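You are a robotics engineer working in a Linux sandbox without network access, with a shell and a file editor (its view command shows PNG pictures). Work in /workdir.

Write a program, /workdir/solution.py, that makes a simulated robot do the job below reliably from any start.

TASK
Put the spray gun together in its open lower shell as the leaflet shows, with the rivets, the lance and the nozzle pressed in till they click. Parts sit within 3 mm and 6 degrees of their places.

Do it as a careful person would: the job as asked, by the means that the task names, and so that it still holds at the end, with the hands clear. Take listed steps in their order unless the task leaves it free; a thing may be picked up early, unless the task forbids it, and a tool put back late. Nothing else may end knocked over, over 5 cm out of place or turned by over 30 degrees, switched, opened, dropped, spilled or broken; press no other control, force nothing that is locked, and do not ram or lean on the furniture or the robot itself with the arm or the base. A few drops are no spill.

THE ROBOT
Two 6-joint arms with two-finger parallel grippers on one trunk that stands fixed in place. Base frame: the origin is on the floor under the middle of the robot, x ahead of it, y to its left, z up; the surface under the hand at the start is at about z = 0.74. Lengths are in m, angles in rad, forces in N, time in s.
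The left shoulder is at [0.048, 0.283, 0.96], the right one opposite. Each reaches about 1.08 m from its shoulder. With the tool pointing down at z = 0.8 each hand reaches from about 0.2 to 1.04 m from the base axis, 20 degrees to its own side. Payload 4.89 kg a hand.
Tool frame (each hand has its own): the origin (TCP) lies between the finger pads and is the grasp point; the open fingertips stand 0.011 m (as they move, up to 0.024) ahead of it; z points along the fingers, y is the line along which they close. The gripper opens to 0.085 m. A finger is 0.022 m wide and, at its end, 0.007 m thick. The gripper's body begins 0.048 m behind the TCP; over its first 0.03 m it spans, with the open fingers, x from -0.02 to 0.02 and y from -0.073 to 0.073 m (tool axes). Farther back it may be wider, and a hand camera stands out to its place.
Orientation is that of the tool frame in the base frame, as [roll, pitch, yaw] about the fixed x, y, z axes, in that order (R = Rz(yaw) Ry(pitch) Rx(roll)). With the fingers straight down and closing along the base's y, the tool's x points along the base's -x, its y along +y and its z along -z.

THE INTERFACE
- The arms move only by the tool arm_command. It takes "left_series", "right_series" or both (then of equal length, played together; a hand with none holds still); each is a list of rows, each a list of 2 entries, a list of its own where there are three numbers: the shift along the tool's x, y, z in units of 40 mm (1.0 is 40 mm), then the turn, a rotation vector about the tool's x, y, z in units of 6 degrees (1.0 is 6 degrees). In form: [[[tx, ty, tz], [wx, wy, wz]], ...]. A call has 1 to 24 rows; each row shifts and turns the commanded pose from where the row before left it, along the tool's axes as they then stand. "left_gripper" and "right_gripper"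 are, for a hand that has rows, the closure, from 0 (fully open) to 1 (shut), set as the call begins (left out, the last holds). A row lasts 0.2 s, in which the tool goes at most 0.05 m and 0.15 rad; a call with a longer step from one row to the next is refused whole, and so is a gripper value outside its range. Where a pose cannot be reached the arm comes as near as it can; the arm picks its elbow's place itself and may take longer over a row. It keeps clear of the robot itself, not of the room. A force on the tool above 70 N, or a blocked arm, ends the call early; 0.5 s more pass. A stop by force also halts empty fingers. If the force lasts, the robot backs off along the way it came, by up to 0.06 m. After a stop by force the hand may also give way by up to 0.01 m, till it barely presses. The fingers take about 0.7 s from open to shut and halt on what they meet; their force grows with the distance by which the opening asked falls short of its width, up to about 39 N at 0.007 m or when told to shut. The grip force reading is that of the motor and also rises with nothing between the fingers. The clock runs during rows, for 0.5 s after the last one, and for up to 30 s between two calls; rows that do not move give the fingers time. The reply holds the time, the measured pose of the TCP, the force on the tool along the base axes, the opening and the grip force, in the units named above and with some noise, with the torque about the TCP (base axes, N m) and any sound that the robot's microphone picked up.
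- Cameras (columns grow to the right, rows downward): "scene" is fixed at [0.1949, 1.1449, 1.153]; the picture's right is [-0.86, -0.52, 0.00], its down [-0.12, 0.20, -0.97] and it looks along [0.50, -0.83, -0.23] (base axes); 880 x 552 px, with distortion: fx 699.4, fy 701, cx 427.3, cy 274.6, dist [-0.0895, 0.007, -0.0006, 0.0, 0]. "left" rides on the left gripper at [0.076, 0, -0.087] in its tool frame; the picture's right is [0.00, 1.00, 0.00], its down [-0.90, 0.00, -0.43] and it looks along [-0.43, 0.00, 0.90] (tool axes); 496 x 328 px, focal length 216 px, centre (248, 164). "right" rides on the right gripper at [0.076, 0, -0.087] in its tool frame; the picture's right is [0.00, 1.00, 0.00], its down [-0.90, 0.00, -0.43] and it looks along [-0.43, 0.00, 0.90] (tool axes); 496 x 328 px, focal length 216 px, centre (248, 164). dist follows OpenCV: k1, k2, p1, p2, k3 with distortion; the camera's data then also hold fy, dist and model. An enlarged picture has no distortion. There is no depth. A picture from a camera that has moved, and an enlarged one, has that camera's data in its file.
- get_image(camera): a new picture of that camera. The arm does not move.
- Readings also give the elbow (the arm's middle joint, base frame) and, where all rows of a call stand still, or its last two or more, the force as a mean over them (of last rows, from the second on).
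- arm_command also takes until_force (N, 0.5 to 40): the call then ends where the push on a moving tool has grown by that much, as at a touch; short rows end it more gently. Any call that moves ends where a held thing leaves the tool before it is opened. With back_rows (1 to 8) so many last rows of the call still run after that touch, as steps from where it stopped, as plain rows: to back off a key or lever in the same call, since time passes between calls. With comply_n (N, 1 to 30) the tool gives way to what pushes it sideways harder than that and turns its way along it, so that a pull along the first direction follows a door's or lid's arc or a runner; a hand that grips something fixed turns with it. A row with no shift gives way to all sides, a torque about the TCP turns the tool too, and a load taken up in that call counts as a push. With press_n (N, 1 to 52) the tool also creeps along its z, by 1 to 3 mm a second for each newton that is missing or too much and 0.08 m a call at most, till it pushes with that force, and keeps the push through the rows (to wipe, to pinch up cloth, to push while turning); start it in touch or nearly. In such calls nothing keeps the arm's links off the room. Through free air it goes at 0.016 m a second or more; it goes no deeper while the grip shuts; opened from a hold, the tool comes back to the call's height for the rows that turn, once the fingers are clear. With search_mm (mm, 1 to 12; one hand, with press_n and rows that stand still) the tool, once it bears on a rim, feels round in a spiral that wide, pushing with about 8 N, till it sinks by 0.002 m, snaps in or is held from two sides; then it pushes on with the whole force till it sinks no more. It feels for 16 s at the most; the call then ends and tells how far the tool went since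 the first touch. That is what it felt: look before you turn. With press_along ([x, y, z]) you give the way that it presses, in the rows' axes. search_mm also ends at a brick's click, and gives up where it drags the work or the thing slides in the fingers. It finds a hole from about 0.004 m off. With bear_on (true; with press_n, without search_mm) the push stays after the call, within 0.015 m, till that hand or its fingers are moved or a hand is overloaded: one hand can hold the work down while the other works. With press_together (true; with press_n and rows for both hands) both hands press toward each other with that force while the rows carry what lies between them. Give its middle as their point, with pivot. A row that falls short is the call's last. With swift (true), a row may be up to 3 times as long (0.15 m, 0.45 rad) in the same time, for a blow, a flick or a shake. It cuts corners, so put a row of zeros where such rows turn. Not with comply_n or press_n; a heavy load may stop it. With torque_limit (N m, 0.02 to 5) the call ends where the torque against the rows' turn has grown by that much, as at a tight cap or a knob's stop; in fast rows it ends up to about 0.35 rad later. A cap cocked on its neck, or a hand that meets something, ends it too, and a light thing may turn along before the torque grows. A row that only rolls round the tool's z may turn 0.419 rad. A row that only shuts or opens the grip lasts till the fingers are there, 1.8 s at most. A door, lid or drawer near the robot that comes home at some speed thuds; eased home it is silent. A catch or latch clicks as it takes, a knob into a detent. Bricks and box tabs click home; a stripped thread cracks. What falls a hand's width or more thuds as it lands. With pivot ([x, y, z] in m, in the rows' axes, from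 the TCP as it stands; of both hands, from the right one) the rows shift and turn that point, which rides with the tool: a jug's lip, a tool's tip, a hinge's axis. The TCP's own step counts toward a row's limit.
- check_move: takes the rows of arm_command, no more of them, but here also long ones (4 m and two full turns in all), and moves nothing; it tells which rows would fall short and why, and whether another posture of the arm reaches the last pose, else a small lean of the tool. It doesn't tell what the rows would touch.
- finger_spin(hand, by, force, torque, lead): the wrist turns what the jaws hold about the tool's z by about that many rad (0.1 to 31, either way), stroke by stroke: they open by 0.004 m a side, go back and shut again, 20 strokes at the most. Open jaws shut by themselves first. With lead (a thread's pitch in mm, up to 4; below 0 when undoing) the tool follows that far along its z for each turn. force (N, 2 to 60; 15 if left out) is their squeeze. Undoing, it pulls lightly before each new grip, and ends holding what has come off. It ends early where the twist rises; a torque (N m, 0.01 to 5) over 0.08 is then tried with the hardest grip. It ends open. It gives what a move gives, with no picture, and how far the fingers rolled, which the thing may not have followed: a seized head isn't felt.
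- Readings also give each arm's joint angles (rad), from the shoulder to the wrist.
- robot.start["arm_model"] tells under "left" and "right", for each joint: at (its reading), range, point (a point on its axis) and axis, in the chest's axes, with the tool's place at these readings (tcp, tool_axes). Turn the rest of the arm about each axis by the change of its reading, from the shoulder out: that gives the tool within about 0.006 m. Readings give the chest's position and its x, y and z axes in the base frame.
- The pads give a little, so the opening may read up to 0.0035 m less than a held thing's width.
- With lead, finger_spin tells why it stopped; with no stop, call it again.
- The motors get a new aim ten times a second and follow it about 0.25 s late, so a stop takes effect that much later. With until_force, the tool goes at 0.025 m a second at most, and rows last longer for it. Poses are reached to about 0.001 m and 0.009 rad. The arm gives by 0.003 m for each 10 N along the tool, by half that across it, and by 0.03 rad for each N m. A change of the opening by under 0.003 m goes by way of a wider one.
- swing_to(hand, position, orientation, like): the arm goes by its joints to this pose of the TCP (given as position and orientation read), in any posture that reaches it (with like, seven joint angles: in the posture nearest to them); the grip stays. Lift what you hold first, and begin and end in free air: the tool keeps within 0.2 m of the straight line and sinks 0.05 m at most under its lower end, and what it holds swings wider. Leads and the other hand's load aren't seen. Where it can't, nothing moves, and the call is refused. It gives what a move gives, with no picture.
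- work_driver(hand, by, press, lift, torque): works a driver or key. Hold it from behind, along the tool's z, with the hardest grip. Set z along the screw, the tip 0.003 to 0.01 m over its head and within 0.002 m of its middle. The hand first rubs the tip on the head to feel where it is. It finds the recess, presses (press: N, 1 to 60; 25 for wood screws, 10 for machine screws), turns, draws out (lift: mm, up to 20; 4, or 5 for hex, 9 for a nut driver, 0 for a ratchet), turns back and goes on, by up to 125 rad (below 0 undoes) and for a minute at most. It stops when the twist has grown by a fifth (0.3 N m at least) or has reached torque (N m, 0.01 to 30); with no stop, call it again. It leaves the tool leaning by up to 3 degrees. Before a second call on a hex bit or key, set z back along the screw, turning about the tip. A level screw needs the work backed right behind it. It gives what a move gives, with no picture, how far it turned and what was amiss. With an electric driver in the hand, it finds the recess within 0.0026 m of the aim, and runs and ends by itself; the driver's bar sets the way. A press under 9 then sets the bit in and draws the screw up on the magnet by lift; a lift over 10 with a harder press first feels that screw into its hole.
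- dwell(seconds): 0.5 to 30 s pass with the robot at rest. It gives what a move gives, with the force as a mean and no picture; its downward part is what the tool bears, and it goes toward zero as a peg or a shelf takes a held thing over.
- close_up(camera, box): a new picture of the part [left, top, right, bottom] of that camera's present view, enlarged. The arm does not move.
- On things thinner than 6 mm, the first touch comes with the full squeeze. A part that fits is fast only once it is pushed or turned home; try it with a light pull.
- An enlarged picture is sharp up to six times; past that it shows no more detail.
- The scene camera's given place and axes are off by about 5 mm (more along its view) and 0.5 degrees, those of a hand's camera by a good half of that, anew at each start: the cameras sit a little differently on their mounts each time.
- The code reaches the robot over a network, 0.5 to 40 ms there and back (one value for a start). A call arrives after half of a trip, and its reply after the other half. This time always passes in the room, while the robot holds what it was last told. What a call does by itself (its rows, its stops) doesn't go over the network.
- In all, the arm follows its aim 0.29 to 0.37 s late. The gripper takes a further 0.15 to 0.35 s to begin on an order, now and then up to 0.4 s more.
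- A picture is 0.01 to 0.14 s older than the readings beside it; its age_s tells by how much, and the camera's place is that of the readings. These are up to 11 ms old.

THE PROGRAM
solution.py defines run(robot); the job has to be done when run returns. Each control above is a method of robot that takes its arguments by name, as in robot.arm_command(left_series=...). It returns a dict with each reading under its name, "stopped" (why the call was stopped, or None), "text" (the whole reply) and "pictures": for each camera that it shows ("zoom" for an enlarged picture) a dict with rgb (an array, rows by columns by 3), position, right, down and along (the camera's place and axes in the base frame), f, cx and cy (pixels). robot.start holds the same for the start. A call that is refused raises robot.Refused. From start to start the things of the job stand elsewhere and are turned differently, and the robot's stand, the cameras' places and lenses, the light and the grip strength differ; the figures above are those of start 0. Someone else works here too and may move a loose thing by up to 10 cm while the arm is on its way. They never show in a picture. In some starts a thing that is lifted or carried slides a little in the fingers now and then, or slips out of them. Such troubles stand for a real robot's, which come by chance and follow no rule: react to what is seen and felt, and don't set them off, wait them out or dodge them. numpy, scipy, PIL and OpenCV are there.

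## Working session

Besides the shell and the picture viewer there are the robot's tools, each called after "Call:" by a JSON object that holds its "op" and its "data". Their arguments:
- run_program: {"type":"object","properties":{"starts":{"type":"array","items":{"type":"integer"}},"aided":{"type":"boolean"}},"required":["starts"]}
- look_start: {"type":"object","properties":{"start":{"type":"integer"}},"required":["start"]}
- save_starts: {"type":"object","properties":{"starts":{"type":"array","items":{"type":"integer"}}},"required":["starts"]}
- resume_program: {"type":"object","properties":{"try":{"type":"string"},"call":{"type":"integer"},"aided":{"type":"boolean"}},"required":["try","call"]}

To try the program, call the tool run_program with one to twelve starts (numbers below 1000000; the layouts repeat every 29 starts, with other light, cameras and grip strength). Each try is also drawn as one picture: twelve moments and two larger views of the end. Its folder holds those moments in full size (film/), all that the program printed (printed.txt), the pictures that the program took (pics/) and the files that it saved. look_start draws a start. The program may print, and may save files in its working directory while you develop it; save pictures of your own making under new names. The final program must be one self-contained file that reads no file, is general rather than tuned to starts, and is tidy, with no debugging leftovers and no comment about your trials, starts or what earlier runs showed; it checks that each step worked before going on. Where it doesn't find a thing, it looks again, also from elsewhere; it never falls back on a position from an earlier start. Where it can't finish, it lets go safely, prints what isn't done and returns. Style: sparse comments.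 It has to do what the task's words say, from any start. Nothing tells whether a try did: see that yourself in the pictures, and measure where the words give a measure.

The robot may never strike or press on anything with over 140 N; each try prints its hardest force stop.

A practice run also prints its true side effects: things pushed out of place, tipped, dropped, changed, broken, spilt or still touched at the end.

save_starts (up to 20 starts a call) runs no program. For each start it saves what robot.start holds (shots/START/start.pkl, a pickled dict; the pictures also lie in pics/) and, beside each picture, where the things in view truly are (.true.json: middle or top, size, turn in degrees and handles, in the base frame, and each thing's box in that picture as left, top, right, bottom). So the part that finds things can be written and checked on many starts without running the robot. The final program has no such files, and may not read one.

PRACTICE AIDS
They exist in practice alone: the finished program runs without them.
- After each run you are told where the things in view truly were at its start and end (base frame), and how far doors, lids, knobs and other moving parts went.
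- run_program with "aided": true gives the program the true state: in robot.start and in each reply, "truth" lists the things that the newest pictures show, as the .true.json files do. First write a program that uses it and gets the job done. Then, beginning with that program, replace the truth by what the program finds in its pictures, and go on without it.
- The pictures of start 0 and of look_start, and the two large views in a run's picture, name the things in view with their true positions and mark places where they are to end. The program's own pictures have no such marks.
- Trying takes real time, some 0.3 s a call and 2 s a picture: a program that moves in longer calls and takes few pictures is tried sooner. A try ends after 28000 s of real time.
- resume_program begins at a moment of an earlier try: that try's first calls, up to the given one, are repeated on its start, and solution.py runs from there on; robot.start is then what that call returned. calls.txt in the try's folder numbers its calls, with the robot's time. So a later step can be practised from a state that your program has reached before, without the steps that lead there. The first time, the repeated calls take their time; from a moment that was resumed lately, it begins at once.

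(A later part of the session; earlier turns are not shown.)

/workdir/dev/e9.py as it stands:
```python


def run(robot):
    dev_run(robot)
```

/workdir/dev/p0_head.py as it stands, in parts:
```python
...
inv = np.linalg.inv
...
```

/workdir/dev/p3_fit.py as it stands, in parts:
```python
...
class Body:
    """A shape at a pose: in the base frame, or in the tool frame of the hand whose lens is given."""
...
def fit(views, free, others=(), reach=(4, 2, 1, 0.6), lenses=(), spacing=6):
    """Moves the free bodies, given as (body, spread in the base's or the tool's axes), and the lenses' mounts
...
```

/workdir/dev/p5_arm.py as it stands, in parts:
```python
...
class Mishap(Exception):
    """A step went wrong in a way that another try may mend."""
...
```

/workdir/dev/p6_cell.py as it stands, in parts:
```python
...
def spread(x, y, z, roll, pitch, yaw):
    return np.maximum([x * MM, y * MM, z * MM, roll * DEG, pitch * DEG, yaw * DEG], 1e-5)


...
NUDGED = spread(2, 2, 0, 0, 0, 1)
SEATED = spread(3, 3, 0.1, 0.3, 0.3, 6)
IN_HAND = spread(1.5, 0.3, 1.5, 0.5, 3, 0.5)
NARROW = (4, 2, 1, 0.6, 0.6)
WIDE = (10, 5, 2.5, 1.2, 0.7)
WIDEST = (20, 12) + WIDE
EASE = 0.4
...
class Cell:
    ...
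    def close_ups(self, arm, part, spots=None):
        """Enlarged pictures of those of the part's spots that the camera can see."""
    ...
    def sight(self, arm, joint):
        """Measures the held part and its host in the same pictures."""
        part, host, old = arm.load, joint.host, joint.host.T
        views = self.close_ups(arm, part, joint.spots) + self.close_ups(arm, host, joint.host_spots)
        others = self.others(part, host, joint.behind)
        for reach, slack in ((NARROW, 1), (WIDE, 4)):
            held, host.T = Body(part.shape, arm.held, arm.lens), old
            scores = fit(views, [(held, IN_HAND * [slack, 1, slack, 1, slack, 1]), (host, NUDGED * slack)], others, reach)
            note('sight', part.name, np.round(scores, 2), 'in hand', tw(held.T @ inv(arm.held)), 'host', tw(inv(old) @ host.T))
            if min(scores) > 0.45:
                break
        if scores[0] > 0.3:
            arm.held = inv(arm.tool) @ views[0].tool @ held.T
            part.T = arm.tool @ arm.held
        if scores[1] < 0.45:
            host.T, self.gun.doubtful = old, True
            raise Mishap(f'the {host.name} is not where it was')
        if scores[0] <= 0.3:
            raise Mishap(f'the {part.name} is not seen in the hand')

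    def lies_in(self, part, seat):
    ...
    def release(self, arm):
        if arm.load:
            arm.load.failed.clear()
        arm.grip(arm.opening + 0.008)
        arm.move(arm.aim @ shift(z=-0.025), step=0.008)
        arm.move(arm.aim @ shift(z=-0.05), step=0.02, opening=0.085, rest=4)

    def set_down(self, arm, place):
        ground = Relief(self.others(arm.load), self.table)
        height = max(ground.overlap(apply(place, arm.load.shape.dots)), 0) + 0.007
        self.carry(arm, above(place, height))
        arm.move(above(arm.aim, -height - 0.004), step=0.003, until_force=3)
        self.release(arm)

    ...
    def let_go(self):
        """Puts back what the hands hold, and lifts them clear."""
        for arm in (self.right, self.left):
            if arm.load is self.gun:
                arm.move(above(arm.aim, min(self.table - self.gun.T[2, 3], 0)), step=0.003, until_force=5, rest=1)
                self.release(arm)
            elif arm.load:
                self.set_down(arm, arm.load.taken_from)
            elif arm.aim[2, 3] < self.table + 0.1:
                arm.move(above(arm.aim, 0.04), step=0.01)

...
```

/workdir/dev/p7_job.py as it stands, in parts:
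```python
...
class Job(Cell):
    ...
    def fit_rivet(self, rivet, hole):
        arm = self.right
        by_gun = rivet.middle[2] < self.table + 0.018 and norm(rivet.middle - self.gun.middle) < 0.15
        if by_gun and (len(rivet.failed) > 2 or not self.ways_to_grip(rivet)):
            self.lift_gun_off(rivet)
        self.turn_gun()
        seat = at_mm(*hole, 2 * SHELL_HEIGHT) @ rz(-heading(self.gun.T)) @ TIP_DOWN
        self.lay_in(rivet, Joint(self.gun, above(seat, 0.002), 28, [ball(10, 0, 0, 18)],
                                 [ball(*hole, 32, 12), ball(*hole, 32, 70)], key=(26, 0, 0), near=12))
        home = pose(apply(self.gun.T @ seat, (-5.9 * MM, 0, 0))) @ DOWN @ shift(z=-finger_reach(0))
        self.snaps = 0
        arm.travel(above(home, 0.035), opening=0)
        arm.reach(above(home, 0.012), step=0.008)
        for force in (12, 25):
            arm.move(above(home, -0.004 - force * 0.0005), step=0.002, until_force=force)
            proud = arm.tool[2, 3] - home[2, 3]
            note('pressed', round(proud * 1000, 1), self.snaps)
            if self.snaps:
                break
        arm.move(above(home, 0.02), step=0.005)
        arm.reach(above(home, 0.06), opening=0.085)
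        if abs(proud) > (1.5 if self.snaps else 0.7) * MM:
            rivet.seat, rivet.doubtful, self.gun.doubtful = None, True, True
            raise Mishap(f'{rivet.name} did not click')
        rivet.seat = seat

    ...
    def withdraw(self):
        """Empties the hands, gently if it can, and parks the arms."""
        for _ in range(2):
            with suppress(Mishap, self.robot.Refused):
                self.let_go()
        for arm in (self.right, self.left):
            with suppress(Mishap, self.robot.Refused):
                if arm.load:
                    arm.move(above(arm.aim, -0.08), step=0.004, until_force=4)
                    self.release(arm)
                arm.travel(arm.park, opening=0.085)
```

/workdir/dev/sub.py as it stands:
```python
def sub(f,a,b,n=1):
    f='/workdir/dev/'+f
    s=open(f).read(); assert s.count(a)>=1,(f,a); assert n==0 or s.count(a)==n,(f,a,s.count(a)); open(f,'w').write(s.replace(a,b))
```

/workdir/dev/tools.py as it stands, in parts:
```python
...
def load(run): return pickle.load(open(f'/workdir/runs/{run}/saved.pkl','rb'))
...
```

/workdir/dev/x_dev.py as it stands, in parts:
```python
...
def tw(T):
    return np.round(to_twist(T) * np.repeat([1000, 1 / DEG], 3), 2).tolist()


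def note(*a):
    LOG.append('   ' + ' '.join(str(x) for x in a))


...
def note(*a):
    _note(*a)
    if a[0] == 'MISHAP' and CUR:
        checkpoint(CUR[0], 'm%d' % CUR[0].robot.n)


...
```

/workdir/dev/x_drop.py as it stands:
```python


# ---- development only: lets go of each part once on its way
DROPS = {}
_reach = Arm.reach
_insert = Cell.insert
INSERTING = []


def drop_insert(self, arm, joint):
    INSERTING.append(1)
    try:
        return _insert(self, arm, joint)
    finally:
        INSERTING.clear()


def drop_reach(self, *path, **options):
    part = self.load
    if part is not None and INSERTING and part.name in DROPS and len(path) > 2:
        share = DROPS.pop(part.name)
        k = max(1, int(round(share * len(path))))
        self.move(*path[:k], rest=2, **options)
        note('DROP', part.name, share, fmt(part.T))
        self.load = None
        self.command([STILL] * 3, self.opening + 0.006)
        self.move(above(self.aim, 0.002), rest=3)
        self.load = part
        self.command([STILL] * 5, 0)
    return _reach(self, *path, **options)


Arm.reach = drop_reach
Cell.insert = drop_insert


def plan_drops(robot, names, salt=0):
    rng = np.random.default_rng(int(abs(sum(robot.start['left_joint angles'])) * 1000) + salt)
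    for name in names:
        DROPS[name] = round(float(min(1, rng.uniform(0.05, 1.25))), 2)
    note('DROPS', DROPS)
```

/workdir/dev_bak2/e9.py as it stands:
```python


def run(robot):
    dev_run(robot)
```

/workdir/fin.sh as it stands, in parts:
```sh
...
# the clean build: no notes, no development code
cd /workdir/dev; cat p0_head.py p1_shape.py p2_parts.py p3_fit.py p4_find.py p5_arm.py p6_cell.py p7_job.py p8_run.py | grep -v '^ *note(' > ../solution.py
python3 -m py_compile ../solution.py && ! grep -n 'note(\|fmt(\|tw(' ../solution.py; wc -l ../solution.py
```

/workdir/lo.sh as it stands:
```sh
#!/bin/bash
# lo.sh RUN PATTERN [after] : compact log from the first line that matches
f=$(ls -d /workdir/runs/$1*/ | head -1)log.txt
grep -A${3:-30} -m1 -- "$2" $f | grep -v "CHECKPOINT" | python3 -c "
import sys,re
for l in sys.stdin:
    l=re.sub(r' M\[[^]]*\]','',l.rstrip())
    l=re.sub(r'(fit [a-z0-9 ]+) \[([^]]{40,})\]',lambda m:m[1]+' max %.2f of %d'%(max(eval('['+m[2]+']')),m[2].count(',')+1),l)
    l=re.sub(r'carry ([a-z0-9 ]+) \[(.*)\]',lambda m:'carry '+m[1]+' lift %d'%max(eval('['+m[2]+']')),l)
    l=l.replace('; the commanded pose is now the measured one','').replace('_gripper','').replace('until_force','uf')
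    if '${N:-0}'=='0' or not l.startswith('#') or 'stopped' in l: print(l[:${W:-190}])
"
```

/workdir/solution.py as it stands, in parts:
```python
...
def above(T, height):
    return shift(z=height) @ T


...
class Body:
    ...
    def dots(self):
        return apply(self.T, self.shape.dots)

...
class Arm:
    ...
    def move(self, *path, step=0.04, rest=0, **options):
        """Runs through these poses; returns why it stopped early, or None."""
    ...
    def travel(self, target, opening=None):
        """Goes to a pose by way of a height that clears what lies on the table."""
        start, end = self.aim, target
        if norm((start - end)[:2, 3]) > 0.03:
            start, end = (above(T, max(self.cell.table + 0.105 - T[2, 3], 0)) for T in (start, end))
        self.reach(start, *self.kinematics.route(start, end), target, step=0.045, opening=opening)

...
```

View /workdir/pics/s1.png

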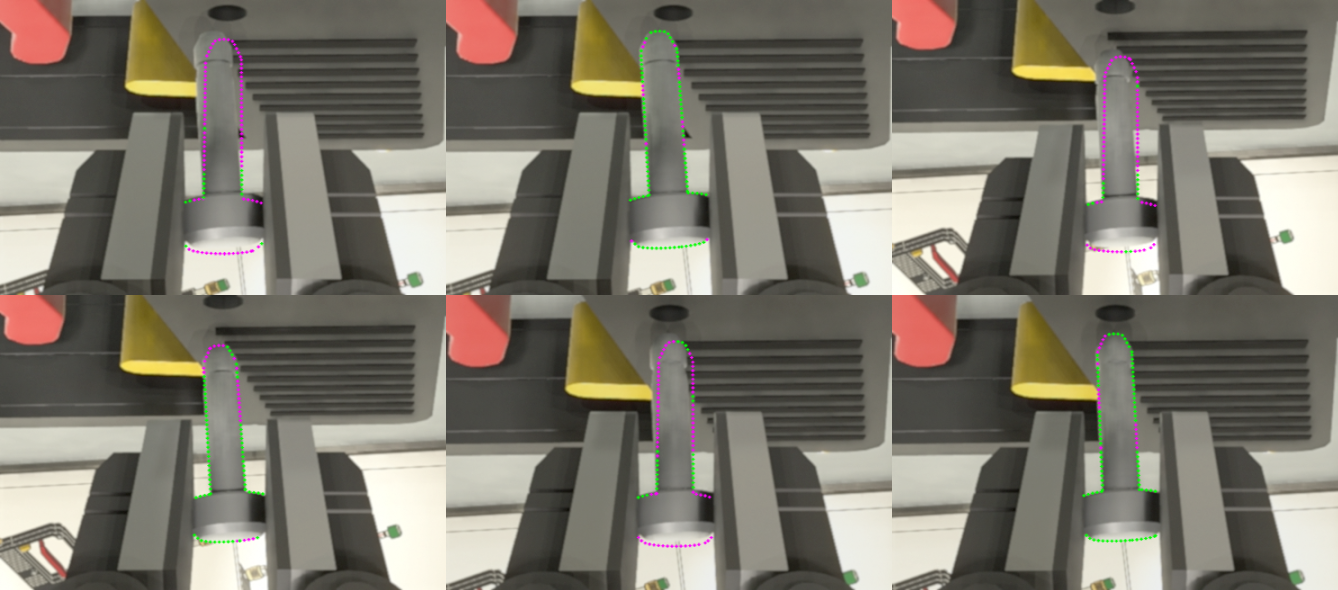

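```bash
cd /workdir; ls runs | tr '\n' ' '; echo; cat > /tmp/h2.py <<'E'
import re,glob,collections,numpy as np
S=collections.defaultdict(list)
for f in sorted(glob.glob('/workdir/runs/0[234]*/log.txt')):
    prev=''
    for l in open(f):
        m=re.match(r' +sight (.*?) \[ *([\d.]+) +([\d.]+) *\]',l)
        if m and 'sight' not in prev:
            S[re.sub(r' \d','',m[1])].append((float(m[2]),float(m[3])))
        prev=l
for k,v in S.items():
    v=np.array(v); print(k,len(v),np.percentile(v[:,0],[0,2,10,25,50,90]),np.percentile(v[:,1],[0,2,10,25,50,90]))
E
python3 /tmp/h2.py; cat /tmp/t5.py; cat /tmp/st.py
```

```text
002_start1 004_start1 005_start1 006_start0 007_start0 008_start0 009_start0 010_start0 011_start1 011_start10 011_start14 011_start16 011_start18 011_start2 011_start22 011_start23 011_start27 011_start3 011_start7 011_start9 012_start0 013_start0 014_start0 015_start0 016_start0 017_start0 018_start0 019_start0 020_start0 021_start1 021_start14 021_start23 021_start3 022_start11 022_start2 022_start23 022_start5 022_start7 022_start9 023_start5 023_start7 024_start2 024_start3 025_start2 025_start3 026_start0 026_start11 026_start18 026_start5 027_start1 027_start2 027_start3 027_start4 027_start6 027_start7 028_start10 028_start12 028_start13 028_start14 028_start8 028_start9 029_start7 030_start15 030_start16 030_start17 030_start19 031_start19 032_start19 033_start49 033_start50 033_start51 033_start52 034_start19 035_start19 036_start15 037_start16 038_start17 039_start20 039_start21 039_start22 039_start23 039_start24 039_start25 040_start25 041_start26 041_start27 041_start28 041_start32 042_start26 043_start28 
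valve pipe 48 [0.17   0.3486 0.628  0.745  0.88   0.91  ] [0.     0.0282 0.515  0.7675 0.81   0.85  ]
trigger lock 48 [0.84   0.8588 0.877  0.9275 0.94   0.94  ] [0.69   0.6994 0.73   0.74   0.755  0.78  ]
trigger 42 [0.79   0.8638 0.9    0.95   0.96   0.97  ] [0.75   0.75   0.801  0.8225 0.87   0.929 ]
top shell 47 [0.82   0.8384 0.856  0.91   0.94   0.954 ] [0.6    0.6092 0.7    0.78   0.8    0.894 ]
rivet 191 [0.3   0.456 0.64  0.765 0.84  0.94 ] [0.12  0.698 0.73  0.795 0.86  0.92 ]
lance 28 [0.73   0.7354 0.74   0.74   0.765  0.803 ] [0.77   0.7808 0.837  0.84   0.85   0.873 ]
nozzle 34 [0.31  0.376 0.44  0.6   0.87  0.917] [0.28   0.5902 0.77   0.78   0.79   0.81  ]
import re,glob,numpy as np,collections
S=collections.defaultdict(list); I=collections.defaultdict(list)
for f in sorted(glob.glob('runs/02[6-9]*/log.txt')+glob.glob('runs/0[3-9]*/log.txt')):
    for l in open(f):
        m=re.match(r'   seated (.*?) \[[\d. ]+\] (\[.*\])',l)
        if m: S[re.sub(r' \d','',m[1]) if 'rivet' not in m[1] else m[1]].append(eval(m[2]))
        m=re.match(r'   in (.*?) ([-\d.]+) (\[.*\])',l)
        if m: I[re.sub(r' \d','',m[1])].append((float(m[2]),*eval(m[3]),f[5:16]))
for k,v in S.items():
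    v=np.array(v); print('seated',k,len(v),np.median(v,0).round(2),v.std(0).round(2))
for k,v in I.items():
    a=np.array([x[:7] for x in v]); stuck=a[:,0]>{'rivet':12,'lance':5,'nozzle':5}.get(k,2.5)
    print('in',k,len(v),'stuck',stuck.sum(),'ok',np.median(a[~stuck],0).round(2),a[~stuck].std(0).round(2))
    for x in np.array(v,object)[stuck]: print('      ',*x)
import sys,re,glob
for f in sorted(sum((glob.glob(f'/workdir/runs/{r}*/log.txt') for r in sys.argv[1:]),[])):
    L=open(f).read().split('\n')
    low=[]
    for l in L:
        m=re.match(r'   (sight|seated) (.*?) \[([\d. ]+)\] (.*)',l)
        if m:
            s=[float(x) for x in m[3].split()]
            if min(s)<0.55: low.append(f'{m[1]} {m[2]} {s}')
            if m[1]=='sight':
                h=eval(m[4].split('in hand ')[1].split(' host')[0])
                if max(map(abs,h[:3]))>1.8 or max(map(abs,h[3:]))>3: low.append(f'SLID {m[2]} {h}')
        m=re.match(r'   in (.*?) ([-\d.]+) \[',l)
        if m and float(m[2])>(12 if 'rivet' in m[1] else 2.5): low.append(f'stuck {m[1]} {m[2]}')
        if 'MISHAP' in l or 'TROUBLE' in l or 'aside' in l: low.append(l.strip()[:60])
    F=max(max(abs(float(x)) for x in m.split(',')) for m in re.findall(r'F\[([^\]]*)\]','\n'.join(L)))
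    print(f.split('/')[-2],'Fmax',F,'|',' ; '.join(low))
    g=[l for l in L if 'INGUN' in l]
    if g:
        ref={'pipe':(-14.5,-23,16,-124),'trigger':(9.5,-2,14,0),'lock':(55.5,-64,15,0),'lance':(-218,62,16,None),'nozzle':(-314,62,16,None)}
        bad=[];nr=0
        for e in g[0].split('INGUN ')[1].split(' | '):
            n,p,a=e.split(); p=[float(x) for x in p.split(',')]
            if n=='rivet':
                nr+=1
                if min(max(abs(p[0]-x),abs(p[1]-y),abs(p[2]-22)) for x,y in [(56.1,-7.5),(20.2,79.1),(-38.1,-74.9),(-90.8,76.6),(-69.6,46.7)])>1.6: bad.append(e)
            elif n=='shell':
                if p not in ([0,0,14],[0,0,24]) or a!='0': bad.append(e)
            elif n in ref:
                r=ref[n]
                if max(abs(x-y) for x,y in zip(p,r))>1.6 or (r[3] is not None and abs(float(a)-r[3])>1): bad.append(e)
        print('     rivets',nr,'off:',bad)
    else: print('     no verdict')
```

```bash
cd /workdir; grep -H 'sight nozzle' runs/02[6-9]*/log.txt runs/0[34]*/log.txt | cut -c6-150 | sed 's/log.txt://; s/sight nozzle//'; python3 /tmp/t5.py | cut -c1-150 | head -90
```

```text
026_start0/    [0.41 0.78] in hand [0.34, 0.08, -0.22, -0.07, 0.3, 0.07] host [0.82, 1.36, -0.01, -0.0, -0.0, -0.05]
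026_start0/    [0.41 0.78] in hand [0.76, 0.09, -1.09, -0.08, 0.61, 0.05] host [0.82, 1.41, -0.0, -0.0, -0.0, -0.2]
026_start0/    [0.6  0.81] in hand [0.14, -0.01, -0.28, 0.01, -0.01, -0.05] host [2.09, 0.79, -0.01, -0.0, -0.0, -0.05]
026_start0/    [0.6  0.77] in hand [0.07, 0.03, -0.15, -0.03, 0.2, 0.0] host [-0.21, 0.23, 0.0, -0.0, -0.0, -0.01]
026_start11/    [0.51 0.82] in hand [0.03, 0.1, -0.13, -0.09, 0.06, 0.1] host [0.51, -0.12, 0.0, 0.0, -0.0, -0.04]
026_start18/    [0.44 0.78] in hand [0.19, -0.06, -0.23, 0.06, 0.25, -0.05] host [0.45, 0.28, -0.0, 0.0, -0.0, -0.13]
026_start18/    [0.43 0.77] in hand [0.42, -0.06, -0.81, 0.06, 0.49, -0.04] host [0.45, 0.31, -0.0, 0.0, -0.0, -0.23]
026_start5/    [0.41 0.81] in hand [-0.01, 0.09, -0.2, -0.08, 0.17, 0.1] host [0.32, -0.28, 0.0, 0.0, 0.0, -0.02]
026_start5/    [0.45 0.81] in hand [0.12, 0.1, -0.79, -0.09, 0.83, 0.1] host [0.33, -0.28, 0.0, 0.0, 0.0, -0.04]
027_start1/    [0.88 0.8 ] in hand [-0.1, -0.07, -0.39, 0.06, 1.5, 0.0] host [0.17, 0.55, -0.0, 0.0, -0.0, -0.06]
027_start2/    [0.87 0.8 ] in hand [0.31, 0.16, -0.43, -0.13, 0.74, 0.15] host [0.29, -0.17, -0.0, 0.0, 0.0, -0.01]
027_start3/    [0.87 0.8 ] in hand [-0.14, -0.01, -0.66, 0.01, 0.59, -0.01] host [0.42, 0.95, 0.0, 0.0, 0.0, -0.05]
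027_start4/    [0.91 0.81] in hand [0.15, 0.02, -0.5, -0.02, 1.02, -0.04] host [0.47, 0.62, -0.0, -0.0, -0.0, -0.08]
027_start6/    [0.86 0.78] in hand [-0.01, 0.09, -0.69, -0.08, 0.69, 0.12] host [0.66, -0.32, 0.0, 0.0, -0.0, -0.02]
027_start7/    [0.85 0.8 ] in hand [-0.05, -0.18, -0.32, 0.16, 1.09, -0.09] host [0.54, 1.7, 0.0, 0.0, 0.0, -0.07]
028_start10/    [0.85 0.77] in hand [0.21, 0.17, -0.29, -0.13, 1.57, 0.19] host [1.25, -0.4, -0.0, 0.0, -0.0, 0.05]
028_start12/    [0.91 0.8 ] in hand [0.02, 0.02, -0.44, -0.02, 1.43, -0.01] host [0.42, 0.89, -0.0, 0.0, -0.0, -0.04]
028_start12/    [0.9  0.81] in hand [-0.04, 0.01, -0.08, -0.01, 0.5, -0.01] host [-0.19, -0.13, -0.0, 0.0, -0.0, -0.07]
028_start13/    [0.88 0.76] in hand [0.12, 0.01, -0.58, -0.01, 1.27, 0.01] host [0.22, 0.49, -0.0, -0.0, -0.0, -0.01]
028_start13/    [0.9  0.79] in hand [0.02, -0.01, -0.16, 0.0, 0.49, 0.0] host [0.27, -0.11, -0.0, -0.0, -0.0, -0.02]
028_start14/    [0.91 0.75] in hand [-0.08, -0.09, -0.58, 0.07, 1.2, -0.06] host [1.06, -0.52, 0.01, -0.0, 0.0, 0.01]
028_start8/    [0.84 0.79] in hand [0.4, -0.02, -0.66, 0.02, 1.16, 0.04] host [2.32, -1.2, 0.0, 0.0, 0.0, 0.0]
028_start8/    [0.85 0.79] in hand [-0.04, -0.02, -0.1, 0.01, 0.7, 0.05] host [0.23, 0.35, -0.0, -0.0, -0.0, -0.05]
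028_start9/    [0.91 0.81] in hand [0.17, 0.27, -0.34, -0.24, 1.2, 0.24] host [0.13, -0.02, -0.0, -0.0, 0.0, -0.07]
039_start20/    [0.93 0.78] in hand [0.25, -0.03, -0.56, 0.03, 1.26, 0.02] host [2.17, 0.3, -0.01, 0.0, -0.0, 0.03]
039_start21/    [0.85 0.78] in hand [0.07, 0.1, -0.44, -0.09, 0.99, 0.03] host [1.9, 0.79, -0.01, 0.0, 0.0, 0.05]
039_start22/    [0.92 0.8 ] in hand [0.31, -0.07, -0.43, 0.06, 1.24, -0.01] host [1.04, -2.04, 0.01, 0.0, 0.0, 0.14]
039_start22/    [0.92 0.8 ] in hand [0.1, -0.02, -0.19, 0.02, 0.44, 0.03] host [0.21, -0.08, 0.0, 0.0, 0.0, 0.13]
039_start23/    [0.92 0.77] in hand [-0.12, 0.03, -0.37, -0.03, 1.2, 0.05] host [1.14, 0.25, 0.0, 0.0, -0.0, -0.0]
039_start24/    [0.31 0.78] in hand [2.5, -0.03, 1.49, 0.03, 2.82, -0.09] host [0.05, 0.65, -0.0, 0.0, -0.0, -0.13]
039_start24/    [0.9  0.78] in hand [0.09, 0.0, 7.29, -0.0, 1.82, 0.11] host [0.05, 0.67, -0.0, 0.0, -0.0, -0.21]
039_start24/    [0.9  0.81] in hand [-0.04, -0.0, 0.08, 0.0, 0.03, 0.06] host [0.04, -0.27, 0.0, -0.0, 0.0, 0.0]
039_start24/    [0.51 0.28] in hand [-0.05, 0.12, 1.75, -0.11, 0.03, -0.03] host [2.16, 2.29, -0.0, 0.0, -0.0, -0.24]
039_start24/    [0.9  0.87] in hand [-1.42, 0.01, 4.09, -0.01, -0.27, 0.17] host [4.78, 2.36, -0.0, 0.0, -0.0, -0.68]
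039_start24/    [0.88 0.79] in hand [-0.08, -0.0, 0.15, 0.0, -0.06, 0.13] host [0.02, -0.35, 0.0, -0.0, 0.0, 0.0]
041_start27/    [0.89 0.79] in hand [0.11, -0.08, -0.4, 0.07, 1.28, -0.18] host [0.2, 0.6, -0.0, 0.0, -0.0, -0.02]
041_start32/    [0.88 0.79] in hand [0.02, 0.14, -0.24, -0.12, 1.26, 0.06] host [0.3, 0.24, -0.0, -0.0, 0.0, -0.0]
seated valve pipe 29 [-0.32  0.1   0.04 -0.01 -0.05 -0.02] [0.67 0.43 0.05 0.07 0.07 0.14]
seated trigger lock 29 [ 0.61 -0.02  0.    0.   -0.01  0.2 ] [0.3  0.06 0.   0.   0.   0.4 ]
seated trigger 26 [-0.28  0.57  0.01  0.01  0.    0.41] [0.13 0.24 0.01 0.01 0.02 0.4 ]
seated top shell 26 [0.21 0.28 0.02 0.04 0.03 0.13] [0.34 0.31 0.04 0.07 0.05 0.15]
seated rivet 1 26 [ 0.   -0.04  0.53 -0.06  0.    0.  ] [0.   0.21 0.27 0.26 0.   0.  ]
seated rivet 2 23 [ 0.   -0.11  0.65  0.04  0.    0.  ] [0.   0.27 0.23 0.21 0.   0.  ]
seated rivet 3 25 [ 0.   -0.13  0.49  0.02  0.    0.  ] [0.   0.2  0.24 0.17 0.   0.  ]
seated rivet 4 25 [ 0.   -0.05  0.93  0.28  0.    0.  ] [0.   0.27 0.27 0.24 0.   0.  ]
seated rivet 5 24 [0.   0.12 0.59 0.26 0.   0.  ] [0.   0.21 0.3  0.22 0.   0.  ]
in valve pipe 33 stuck 4 ok [ 0.   -0.13 -0.09  0.04 -0.09  0.19  0.01] [0.25 0.65 0.53 0.25 0.1  0.22 0.17]
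       7.2 -0.37 1.35 7.24 0.16 0.21 -0.22 026_start11
       7.3 -1.34 0.55 7.34 0.01 -0.11 -0.09 026_start11
       7.3 -0.44 0.91 7.33 -0.13 0.23 -0.22 028_start10
       6.9 -0.21 1.81 6.87 -0.36 -0.01 0.09 028_start9/
in trigger lock 39 stuck 10 ok [ 0.9   0.25  0.19  0.9   0.05 -0.15  0.08] [0.54 0.47 0.4  0.55 0.13 0.19 0.21]
       20.3 1.0 0.52 20.29 -0.09 0.24 0.2 027_start4/
       19.9 0.44 -0.08 19.94 -0.01 0.35 0.19 027_start4/
       21.0 1.87 0.13 21.0 -0.02 0.21 0.02 027_start4/
       21.3 0.56 0.2 21.34 -0.01 -0.12 0.15 027_start7/
       20.2 0.43 0.39 20.15 -0.14 -0.54 -0.21 028_start8/
       21.0 0.25 0.4 21.0 0.11 -0.01 0.07 039_start23
       21.2 0.48 0.54 21.18 0.36 -0.42 -0.1 039_start23
       21.6 1.01 0.78 21.64 -0.01 -0.28 -0.1 039_start23
       21.8 0.42 -0.39 21.77 0.09 -0.12 -0.07 039_start23
       20.4 0.21 -0.01 20.38 0.31 -0.13 0.21 039_start24
in trigger 33 stuck 7 ok [0.6  0.43 0.22 0.63 0.3  0.1  0.08] [0.24 0.46 0.52 0.23 0.18 0.17 0.23]
       20.5 0.61 -0.26 20.5 0.37 0.09 0.11 026_start11
       19.6 0.52 -0.25 19.63 0.4 -0.05 -0.09 028_start14
       21.2 0.2 1.63 21.16 0.31 -0.13 0.15 028_start9/
       20.9 -0.28 0.3 20.94 -0.25 -0.03 0.01 041_start26
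       21.7 0.33 0.31 21.68 0.48 0.24 -0.09 041_start32
       20.9 -0.02 -0.12 20.86 -0.02 -0.13 -0.11 041_start32
       21.6 0.21 0.92 21.63 -0.14 0.22 -0.04 041_start32
in top shell 26 stuck 0 ok [ 0.1  -0.18  0.22  0.07  0.12  0.09  0.02] [0.14 0.47 0.48 0.13 0.09 0.07 0.17]
in rivet 158 stuck 35 ok [ 0.2  -0.23  0.    0.14  0.02 -0.03 -0.04] [2.23 2.23 0.45 0.57 0.17 0.19 0.18]
       21.4 -21.43 1.92 0.85 0.25 -0.07 -0.06 026_start11
       21.4 -21.36 -0.67 0.69 -0.03 -0.23 0.22 027_start1/
       23.6 -23.57 -0.44 -0.8 -0.08 0.15 -0.08 027_start1/
       23.7 -23.67 0.35 -1.22 0.05 0.37 0.19 027_start3/
       22.5 -22.47 -0.55 0.31 -0.04 -0.14 0.05 027_start3/
       20.7 -20.67 -0.58 -0.19 0.32 -0.14 -0.1 027_start4/
       21.8 -21.81 -0.41 0.03 0.23 -0.22 0.14 027_start6/
       23.7 -23.74 -0.24 -0.5 -0.14 -0.01 -0.1 027_start6/
       21.6 -21.64 0.01 -0.26 -0.26 0.29 0.28 027_start7/
       22.1 -22.08 -0.02 0.3 0.03 0.3 -0.2 027_start7/
       22.7 -22.73 -1.92 1.6 -0.12 0.18 -0.1 027_start7/
       24.3 -24.29 1.43 -1.16 0.29 -0.15 -0.35 027_start7/
       24.7 -24.72 -1.26 -1.54 0.27 -0.58 0.08 027_start7/
       23.4 -23.38 -0.02 -1.14 0.18 0.11 0.17 027_start7/
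       20.9 -20.9 -0.41 0.33 0.12 -0.03 0.09 027_start7/
       23.3 -23.29 0.07 -1.13 -0.05 0.25 -0.18 027_start7/
       23.1 -23.1 -0.81 -0.69 0.11 0.17 -0.0 027_start7/
       21.5 -21.55 0.15 -1.4 -0.21 -0.11 0.37 028_start10
       21.5 -21.46 -0.77 0.27 0.03 0.28 0.17 028_start12
       22.7 -22.72 -0.02 0.14 0.0 -0.22 -0.18 028_start12
       21.9 -21.94 -0.38 -0.76 0.12 -0.37 0.08 028_start13
       21.5 -21.52 0.31 -0.2 -0.14 0.24 0.05 028_start13
       23.3 -23.34 0.39 -1.16 -0.14 -0.21 -0.12 028_start13
       24.0 -23.96 0.11 -1.06 0.16 0.1 -0.16 028_start14
       20.7 -20.73 -0.38 -0.38 -0.14 0.07 -0.11 028_start14
       21.8 -21.77 0.19 -0.59 -0.01 0.06 -0.02 028_start14
       20.8 -20.83 0.02 0.28 -0.3 -0.33 -0.03 028_start9/
       21.6 -21.64 0.11 0.08 0.02 -0.41 0.16 028_start9/
       21.2 -21.17 -0.56 -0.0 -0.08 0.12 -0.06 028_start9/
       25.4 -25.39 -0.14 0.06 0.26 -0.14 0.11 043_start28
       26.2 -26.21 0.15 0.19 0.19 0.12 0.13 043_start28
       26.1 -26.11 -1.42 0.85 -0.09 -0.07 0.0 043_start28
       25.8 -25.83 0.25 -0.55 0.26 0.46 -0.04 043_start28
       25.4 -25.4 -1.33 -1.0 0.14 0.36 -0.09 043_start28
       15.3 -15.26 -0.02 0.7 0.04 0.19 -0.27 043_start28
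in lance 23 stuck 0 ok [-1.7   1.74  0.06 -0.04  0.02 -0.11  0.01] [0.6  0.6  0.48 0.42 0.16 0.15 0.15]
in nozzle 25 stuck 0 ok [-0.3   0.27  0.03 -0.04  0.03  0.16 -0.01] [1.13 1.12 0.42 0.58 0.17 0.2  0.18]
```

```bash
cd /workdir; cat > /tmp/e1.py <<'E'
exec(open('/tmp/sub.py').read())
sub('p6_cell.py', """IN_HAND = spread(1.5, 0.3, 1.5, 0.5, 3, 0.5)
""", """IN_HAND = spread(1.5, 0.3, 1.5, 0.5, 3, 0.5)
COCKED = spread(3, 1.5, 3, 5, 6, 5)
SLIPPED = spread(6, 0.3, 6, 0.5, 12, 0.5)
""")
sub('p6_cell.py', """        part, host, old = arm.load, joint.host, joint.host.T
        views = self.close_ups(arm, part, joint.spots) + self.close_ups(arm, host, joint.host_spots)
        others = self.others(part, host, joint.behind)
        for reach, slack in ((NARROW, 1), (WIDE, 4)):
            held, host.T = Body(part.shape, arm.held, arm.lens), old
            scores = fit(views, [(held, IN_HAND * [slack, 1, slack, 1, slack, 1]), (host, NUDGED * slack)], others, reach)
            note('sight', part.name, np.round(scores, 2), 'in hand', tw(held.T @ inv(arm.held)), 'host', tw(inv(old) @ host.T))
            if min(scores) > 0.45:
                break
        if scores[0] > 0.3:
            arm.held = inv(arm.tool) @ views[0].tool @ held.T
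            part.T = arm.tool @ arm.held
        if scores[1] < 0.45:
            host.T, self.gun.doubtful = old, True
            raise Mishap(f'the {host.name} is not where it was')
        if scores[0] <= 0.3:
            raise Mishap(f'the {part.name} is not seen in the hand')
""", """        part, host = arm.load, joint.host
        views = self.close_ups(arm, part, joint.spots) + self.close_ups(arm, host, joint.host_spots)
        others, fits = self.others(part, host, joint.behind), []
        for reach, in_hand, slack in ((NARROW, IN_HAND, 1), (WIDE, COCKED, 2), (WIDE, SLIPPED, 4)):
            held, lying = Body(part.shape, arm.held, arm.lens), Body(host.shape, host.T)
            scores = fit(views, [(held, in_hand), (lying, NUDGED * slack)], others, reach)
            note('sight', part.name, np.round(scores, 2), 'in hand', tw(held.T @ inv(arm.held)), 'host', tw(inv(host.T) @ lying.T))
            fits.append((sum(scores) - 0.04 * len(fits), scores, held, lying))
            if min(scores) > 0.65:
                break
        _, scores, held, lying = max(fits, key=lambda entry: entry[0])
        if scores[0] > 0.35:
            arm.held = inv(arm.tool) @ views[0].tool @ held.T
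            part.T = arm.tool @ arm.held
        if scores[1] < 0.45:
            self.gun.doubtful = True
            raise Mishap(f'the {host.name} is not where it was')
        host.T = lying.T
        if scores[0] <= 0.35:
            raise Mishap(f'the {part.name} is not seen in the hand')
""".replace('lying','resting'))
sub('p7_job.py', "key=(26, 0, 0), near=12))", "key=(26, 0, 0), near=17))")
E
python3 /tmp/e1.py; cat /tmp/sub.py; cat dev/p8_run.py; sed -n 120,160p dev/x_dev.py; cat rs.py
```

```text
def sub(f,a,b,n=1):
    f='/workdir/dev/'+f
    s=open(f).read(); assert s.count(a)>=1,(f,a); assert n==0 or s.count(a)==n,(f,a,s.count(a)); open(f,'w').write(s.replace(a,b))


def run(robot):
    job = Job(robot)
    steps = job.steps()
    try:
        while steps:
            job.persist(steps[0][1])
            steps.pop(0)
        print('The spray gun is put together.')
    except Exception as trouble:
        print(f'Stopped, since {trouble}. Not done: {", ".join(name for name, _ in steps)}.')
    job.withdraw()
                if recover and k == first:
                    def step(step=step, flag=[]):
                        if not flag:
                            flag.append(1); raise Mishap('resumed')
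                        step()
                c.persist(step)
                checkpoint(c, 's%d' % k)
        print('done', c.latest['t'], c.robot.n)
    except Exception as e:
        print('trouble', k, name, repr(e)[:80])
        note('TROUBLE', name, traceback.format_exc() if not isinstance(e, (Trouble, Mishap)) else e)
    try:
        c.withdraw()
        verdict(c)
    except Exception as e:
        note('aftermath', repr(e))
    dump(states=STATES)
#!/usr/bin/env python3
# rs.py RUN:CHECKPOINT:first:last[:drops] ... : a build that resumes from whichever checkpoint it is started at
import sys, pickle, glob, os
import numpy as np
def plain(x):
    if isinstance(x, np.ndarray): return 'np.array(%r, %r)' % (x.tolist(), str(x.dtype))
    if isinstance(x, dict): return '{' + ', '.join('%r: %s' % (k, plain(v)) for k, v in x.items()) + '}'
    if isinstance(x, (tuple, list)): return '[' + ', '.join(plain(v) for v in x) + ']'
    if isinstance(x, np.generic): return repr(x.item())
    return repr(x)
cases = []
for arg in sys.argv[1:]:
    run, name, first, last, *drops = arg.split(':')
    folder = glob.glob(f'/workdir/runs/{run}*/views.pkl')[0][:-9]
    d = pickle.load(open(folder + 'views.pkl', 'rb'))
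    st = d['states'][name]
    t = [float(l.split()[1]) for l in open(folder + 'calls.txt') if l.split()[0] == str(st['n'])][0]
    drops = {k.replace('_', ' '): float(v) for k, v in (e.split('=') for e in drops[0].split(','))} if drops else {}
    cases.append(f'({t}, {drops}, {plain(st)}, {first}, {last}, {name.startswith("m")})')
    print('resume', folder.split('/')[-2], st['n'], t)
open('/workdir/dev/e_res.py', 'w').write(f'''

def run(robot):
    cases = [{", ".join(cases)}]
    t, drops, *rest = min(cases, key=lambda case: abs(case[0] - robot.start['t']))
    DROPS.update(drops)
    dev_run(robot, *rest)
''')
os.system('/workdir/mk.sh x_dev.py x_drop.py e_res.py')
```

```bash
cd /workdir; cat > /tmp/e1.py <<'E'
exec(open('/tmp/sub.py').read())
sub('p6_cell.py', '''        """Puts back what the hands hold, and lifts them clear."""
        for arm in (self.right, self.left):
            if arm.load is self.gun:
                arm.move(above(arm.aim, min(self.table - self.gun.T[2, 3], 0)), step=0.003, until_force=5, rest=1)
                self.release(arm)
            elif arm.load:
                self.set_down(arm, arm.load.taken_from)
''', '''        """Puts what the hands hold back, or else down where it is, and lifts them clear."""
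        for arm in (self.right, self.left):
            if arm.load and arm.load is not self.gun:
                with suppress(Mishap):
                    self.set_down(arm, arm.load.taken_from)
            if arm.load:
                arm.move(above(arm.aim, min(self.table - arm.load.dots[:, 2].min(), 0)), step=0.003, until_force=5, rest=1)
                self.release(arm)
''')
sub('p7_job.py', '''        """Empties the hands, gently if it can, and parks the arms."""
        for _ in range(2):
            with suppress(Mishap, self.robot.Refused):
                self.let_go()
        for arm in (self.right, self.left):
            with suppress(Mishap, self.robot.Refused):
                if arm.load:
                    arm.move(above(arm.aim, -0.08), step=0.004, until_force=4)
                    self.release(arm)
                arm.travel(arm.park, opening=0.085)
''', '''        """Empties the hands and parks the arms."""
        for _ in range(2):
            with suppress(Mishap, self.robot.Refused):
                self.let_go()
        for arm in (self.right, self.left):
            with suppress(Mishap, self.robot.Refused):
                arm.travel(arm.park, opening=0.085)
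''')
E
python3 /tmp/e1.py; grep -n 'cases = ' solution.py | cut -c1-200; cat mk.sh; ./mk.sh x_dev.py x_drop.py e_res.py; tail -3 dev/e_res.py | cut -c1-200; grep -o '[0-9]*, [0-9]*, True)' dev/e_res.py
```

```text
1829:    cases = [(380.8, {}, {'table': 0.7408075952998332, 'lens': {'left': [np.array([[0.00045892019332456955, -0.9018150312431765, -0.4321220184347516, 0.0780881697335959], [0.9999980164934863, -0.
#!/bin/bash
cd /workdir/dev; cat p0_head.py p1_shape.py p2_parts.py p3_fit.py p4_find.py p5_arm.py p6_cell.py p7_job.py "$@" > ../solution.py; python3 -m py_compile ../solution.py
    t, drops, *rest = min(cases, key=lambda case: abs(case[0] - robot.start['t']))
    DROPS.update(drops)
    dev_run(robot, *rest)
6, 6, True)
6, 6, True)
```

Call:
{"op": "resume_program", "data": {"try": "041_start28", "call": 265, "aided": true}}

```text
start 28: the program ran to its end; ended at 636 s after 137 calls; force stops 0; side effects: none; picture: runs/044_start28/film.png
truly, at the start (base frame, m): lower gun shell middle [0.864, 0.056, 0.754], turned -79.0 degrees; gun valve pipe middle [0.768, 0.347, 0.751], turned 98.0 degrees; gun trigger middle [0.745, 0.299, 0.75], turned -104.0 degrees; trigger lock middle [0.773, 0.369, 0.75], turned -81.0 degrees; top gun shell middle [0.736, -0.25, 0.748], turned -76.0 degrees; push rivet middle [0.93, -0.137, 0.76], turned 180.0 degrees; push rivet middle [0.93, -0.173, 0.76], turned 180.0 degrees; push rivet middle [0.93, -0.209, 0.76], turned 180.0 degrees; push rivet middle [0.93, -0.245, 0.76], turned 180.0 degrees; push rivet middle [0.93, -0.281, 0.76], turned 180.0 degrees; short lance middle [0.698, 0.083, 0.751], turned 10.0 degrees; lance nozzle middle [0.93, -0.338, 0.773], turned -167.0 degrees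; green lead middle [0.701, -0.624, 0.743]; red lead middle [0.697, -0.53, 0.743]
truly, at the end (base frame, m): lower gun shell middle [0.746, 0.051, 0.754], turned 90.0 degrees; gun valve pipe middle [0.769, 0.037, 0.756], turned -23.0 degrees; gun trigger middle [0.748, 0.062, 0.754], turned 91.0 degrees; trigger lock middle [0.81, 0.106, 0.755], turned 89.0 degrees; top gun shell middle [0.747, 0.051, 0.764], turned 90.0 degrees; push rivet middle [0.754, 0.107, 0.762], turned 85.0 degrees; push rivet middle [0.93, -0.173, 0.76], turned 180.0 degrees; push rivet middle [0.93, -0.209, 0.76], turned 180.0 degrees; push rivet middle [0.93, -0.245, 0.76], turned 180.0 degrees; push rivet middle [0.93, -0.281, 0.76], turned 180.0 degrees; short lance middle [0.619, -0.19, 0.751], turned 15.0 degrees; lance nozzle middle [0.93, -0.338, 0.773], turned -167.0 degrees; black lead middle [0.693, -0.436, 0.743]; black plug middle [0.78, -0.415, 0.746], turned -90.0 degrees; red lead middle [0.697, -0.53, 0.743]; black plug middle [0.78, -0.457, 0.746], turned -90.0 degrees
resumed; trying again
done 619.2 394
```

```bash
cd /workdir; N=1 W=150 ./lo.sh 044_start28 'choose rivet' 22; for r in 041_start28 041_start27 041_start32 039_start20 039_start21; do echo $r; grep -m1 'fit valve pipe' runs/$r/log.txt | cut -c1-120; python3 - <<E
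import pickle
d=pickle.load(open('/workdir/runs/$r/views.pkl','rb'))
t=[t for t in d['truth'] if 'pipe' in t[1]]
print(t[0],t[-1])
E
grep INGUN runs/$r/log.txt | grep -o 'pipe [^|]*'; done
```

```text
   choose rivet 1 [99. 99. 99. 99.  7.  7.  0.]
   fit rivet 1 [0.52, 0.44] [709.45 -133.82 745.58 yaw 162.56 tilt -8.27 -0.00] [-0.2, 0.73, -0.03, 0.55, -0.0, -3.74]
   off [-0.28, 0.93, -0.26, 0.14, 0.22, -0.06]
   carry rivet 1 lift 41
   sight rivet 1 [0.33 0.86] in hand [0.91, 0.33, 0.99, -0.49, 2.27, 0.03] host [0.27, -0.84, 0.0, -0.0, 0.0, 0.04]
   sight rivet 1 [0.67 0.89] in hand [-0.11, -0.09, -1.65, -1.53, 7.79, 1.96] host [0.28, -0.95, 0.0, -0.0, 0.0, 0.07]
   carry rivet 1 lift 9
   sight rivet 1 [0.72 0.77] in hand [0.05, -0.04, 0.04, 0.06, -1.3, -0.01] host [-0.15, -1.26, 0.0, -0.0, 0.0, 0.31]
041_start28
   fit valve pipe [0.77] [846.74 284.35 750.60 yaw -96.72 tilt 0.00 0.00] False
(1, 'gun valve pipe', [0.768, 0.347, 0.751], 98.0) (368, 'gun valve pipe', [0.772, 0.036, 0.756], -22.0)
pipe -14,-24,16 -112 
041_start27
   fit valve pipe [0.65] [891.48 230.11 751.64 yaw -112.48 tilt -0.00 0.00] False
(1, 'gun valve pipe', [0.833, 0.311, 0.751], 82.0) (517, 'gun valve pipe', [0.772, 0.034, 0.756], -34.0)
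pipe -14,-23,16 -124 
041_start32
   fit valve pipe [0.6] [905.68 241.83 750.90 yaw -89.38 tilt -0.00 -0.00] False
(1, 'gun valve pipe', [0.818, 0.294, 0.751], 106.0) (632, 'gun valve pipe', [0.774, 0.035, 0.756], -33.0)
pipe -14,-23,16 -124 
039_start20
   fit valve pipe [0.6] [859.02 232.05 751.68 yaw -98.19 tilt -0.00 0.00] False
(1, 'gun valve pipe', [0.781, 0.297, 0.751], 97.0) (552, 'gun valve pipe', [0.773, 0.033, 0.756], -34.0)
pipe -15,-23,16 -124 
039_start21
   fit valve pipe [0.74] [930.41 298.03 751.27 yaw -89.33 tilt -0.00 0.00] False
(1, 'gun valve pipe', [0.844, 0.351, 0.751], 106.0) (601, 'gun valve pipe', [0.773, 0.034, 0.756], -35.0)
pipe -14,-22,16 -124 
```

```bash
cd /workdir; for r in 044_start28 041_start28 041_start27 041_start32 039_start20; do grep AFTER runs/$r/log.txt | grep -o "('gun valve pipe[^)]*)"; grep -m1 'seated valve' runs/$r/log.txt;  done; python3 - <<'E'
import json,glob
for f in sorted(glob.glob('/workdir/shots/0/pics/*.true.json')):
    d=json.load(open(f))
    for t in (d if isinstance(d,list) else d.get('things',d)):
        if 'pipe' in t['name'] or 'lance' in t['name']: print(t)
    break
E
grep -n 'PIPE_SEAT =\|PIPE_SEAT,' dev/p2_parts.py
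```

```text
('gun valve pipe', [0.769, 0.037, 0.756], -23.0, 90)
('gun valve pipe', [0.772, 0.036, 0.756], -22.0, 90)
   seated valve pipe [0.91 0.8 ] [-0.65, 0.33, 0.02, -0.02, -0.05, -0.02]
('gun valve pipe', [0.772, 0.034, 0.756], -34.0, 90)
   seated valve pipe [0.92 0.83] [0.06, -0.7, 0.08, 0.1, 0.07, -0.04]
('gun valve pipe', [0.774, 0.035, 0.756], -33.0, 90)
   seated valve pipe [0.88 0.66] [-0.61, -0.29, -0.02, -0.14, -0.19, -0.21]
('gun valve pipe', [0.773, 0.033, 0.756], -34.0, 90)
   seated valve pipe [0.9  0.74] [-0.32, -0.39, 0.04, -0.08, -0.16, -0.12]
{'name': 'gun valve pipe', 'centre': [0.789, 0.301, 0.751], 'size': [0.022, 0.195, 0.247], 'yaw': 130.0, 'tilt': 90, 'foot_top_z': [0.74, 0.762], 'box': [203, 212, 332, 277]}
{'name': 'short lance', 'centre': [0.638, 0.007, 0.751], 'size': [0.023, 0.027, 0.191], 'yaw': 20.0, 'tilt': 90, 'foot_top_z': [0.74, 0.763], 'box': [56, 153, 170, 173]}
{'name': 'lance nozzle', 'centre': [0.93, -0.338, 0.773], 'size': [0.022, 0.022, 0.032], 'yaw': -167.0, 'tilt': 90, 'foot_top_z': [0.762, 0.784]}
14:PIPE_SEAT, LOCK_SEAT, TRIGGER_SEAT = (40.3, 61.8, 16), (70.9, -63.4, 5.5), (4.1, 47.5, 5.5)
```

```bash
cd /workdir; ./mk.sh x_dev.py e9.py
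```

```text
(no output)
```

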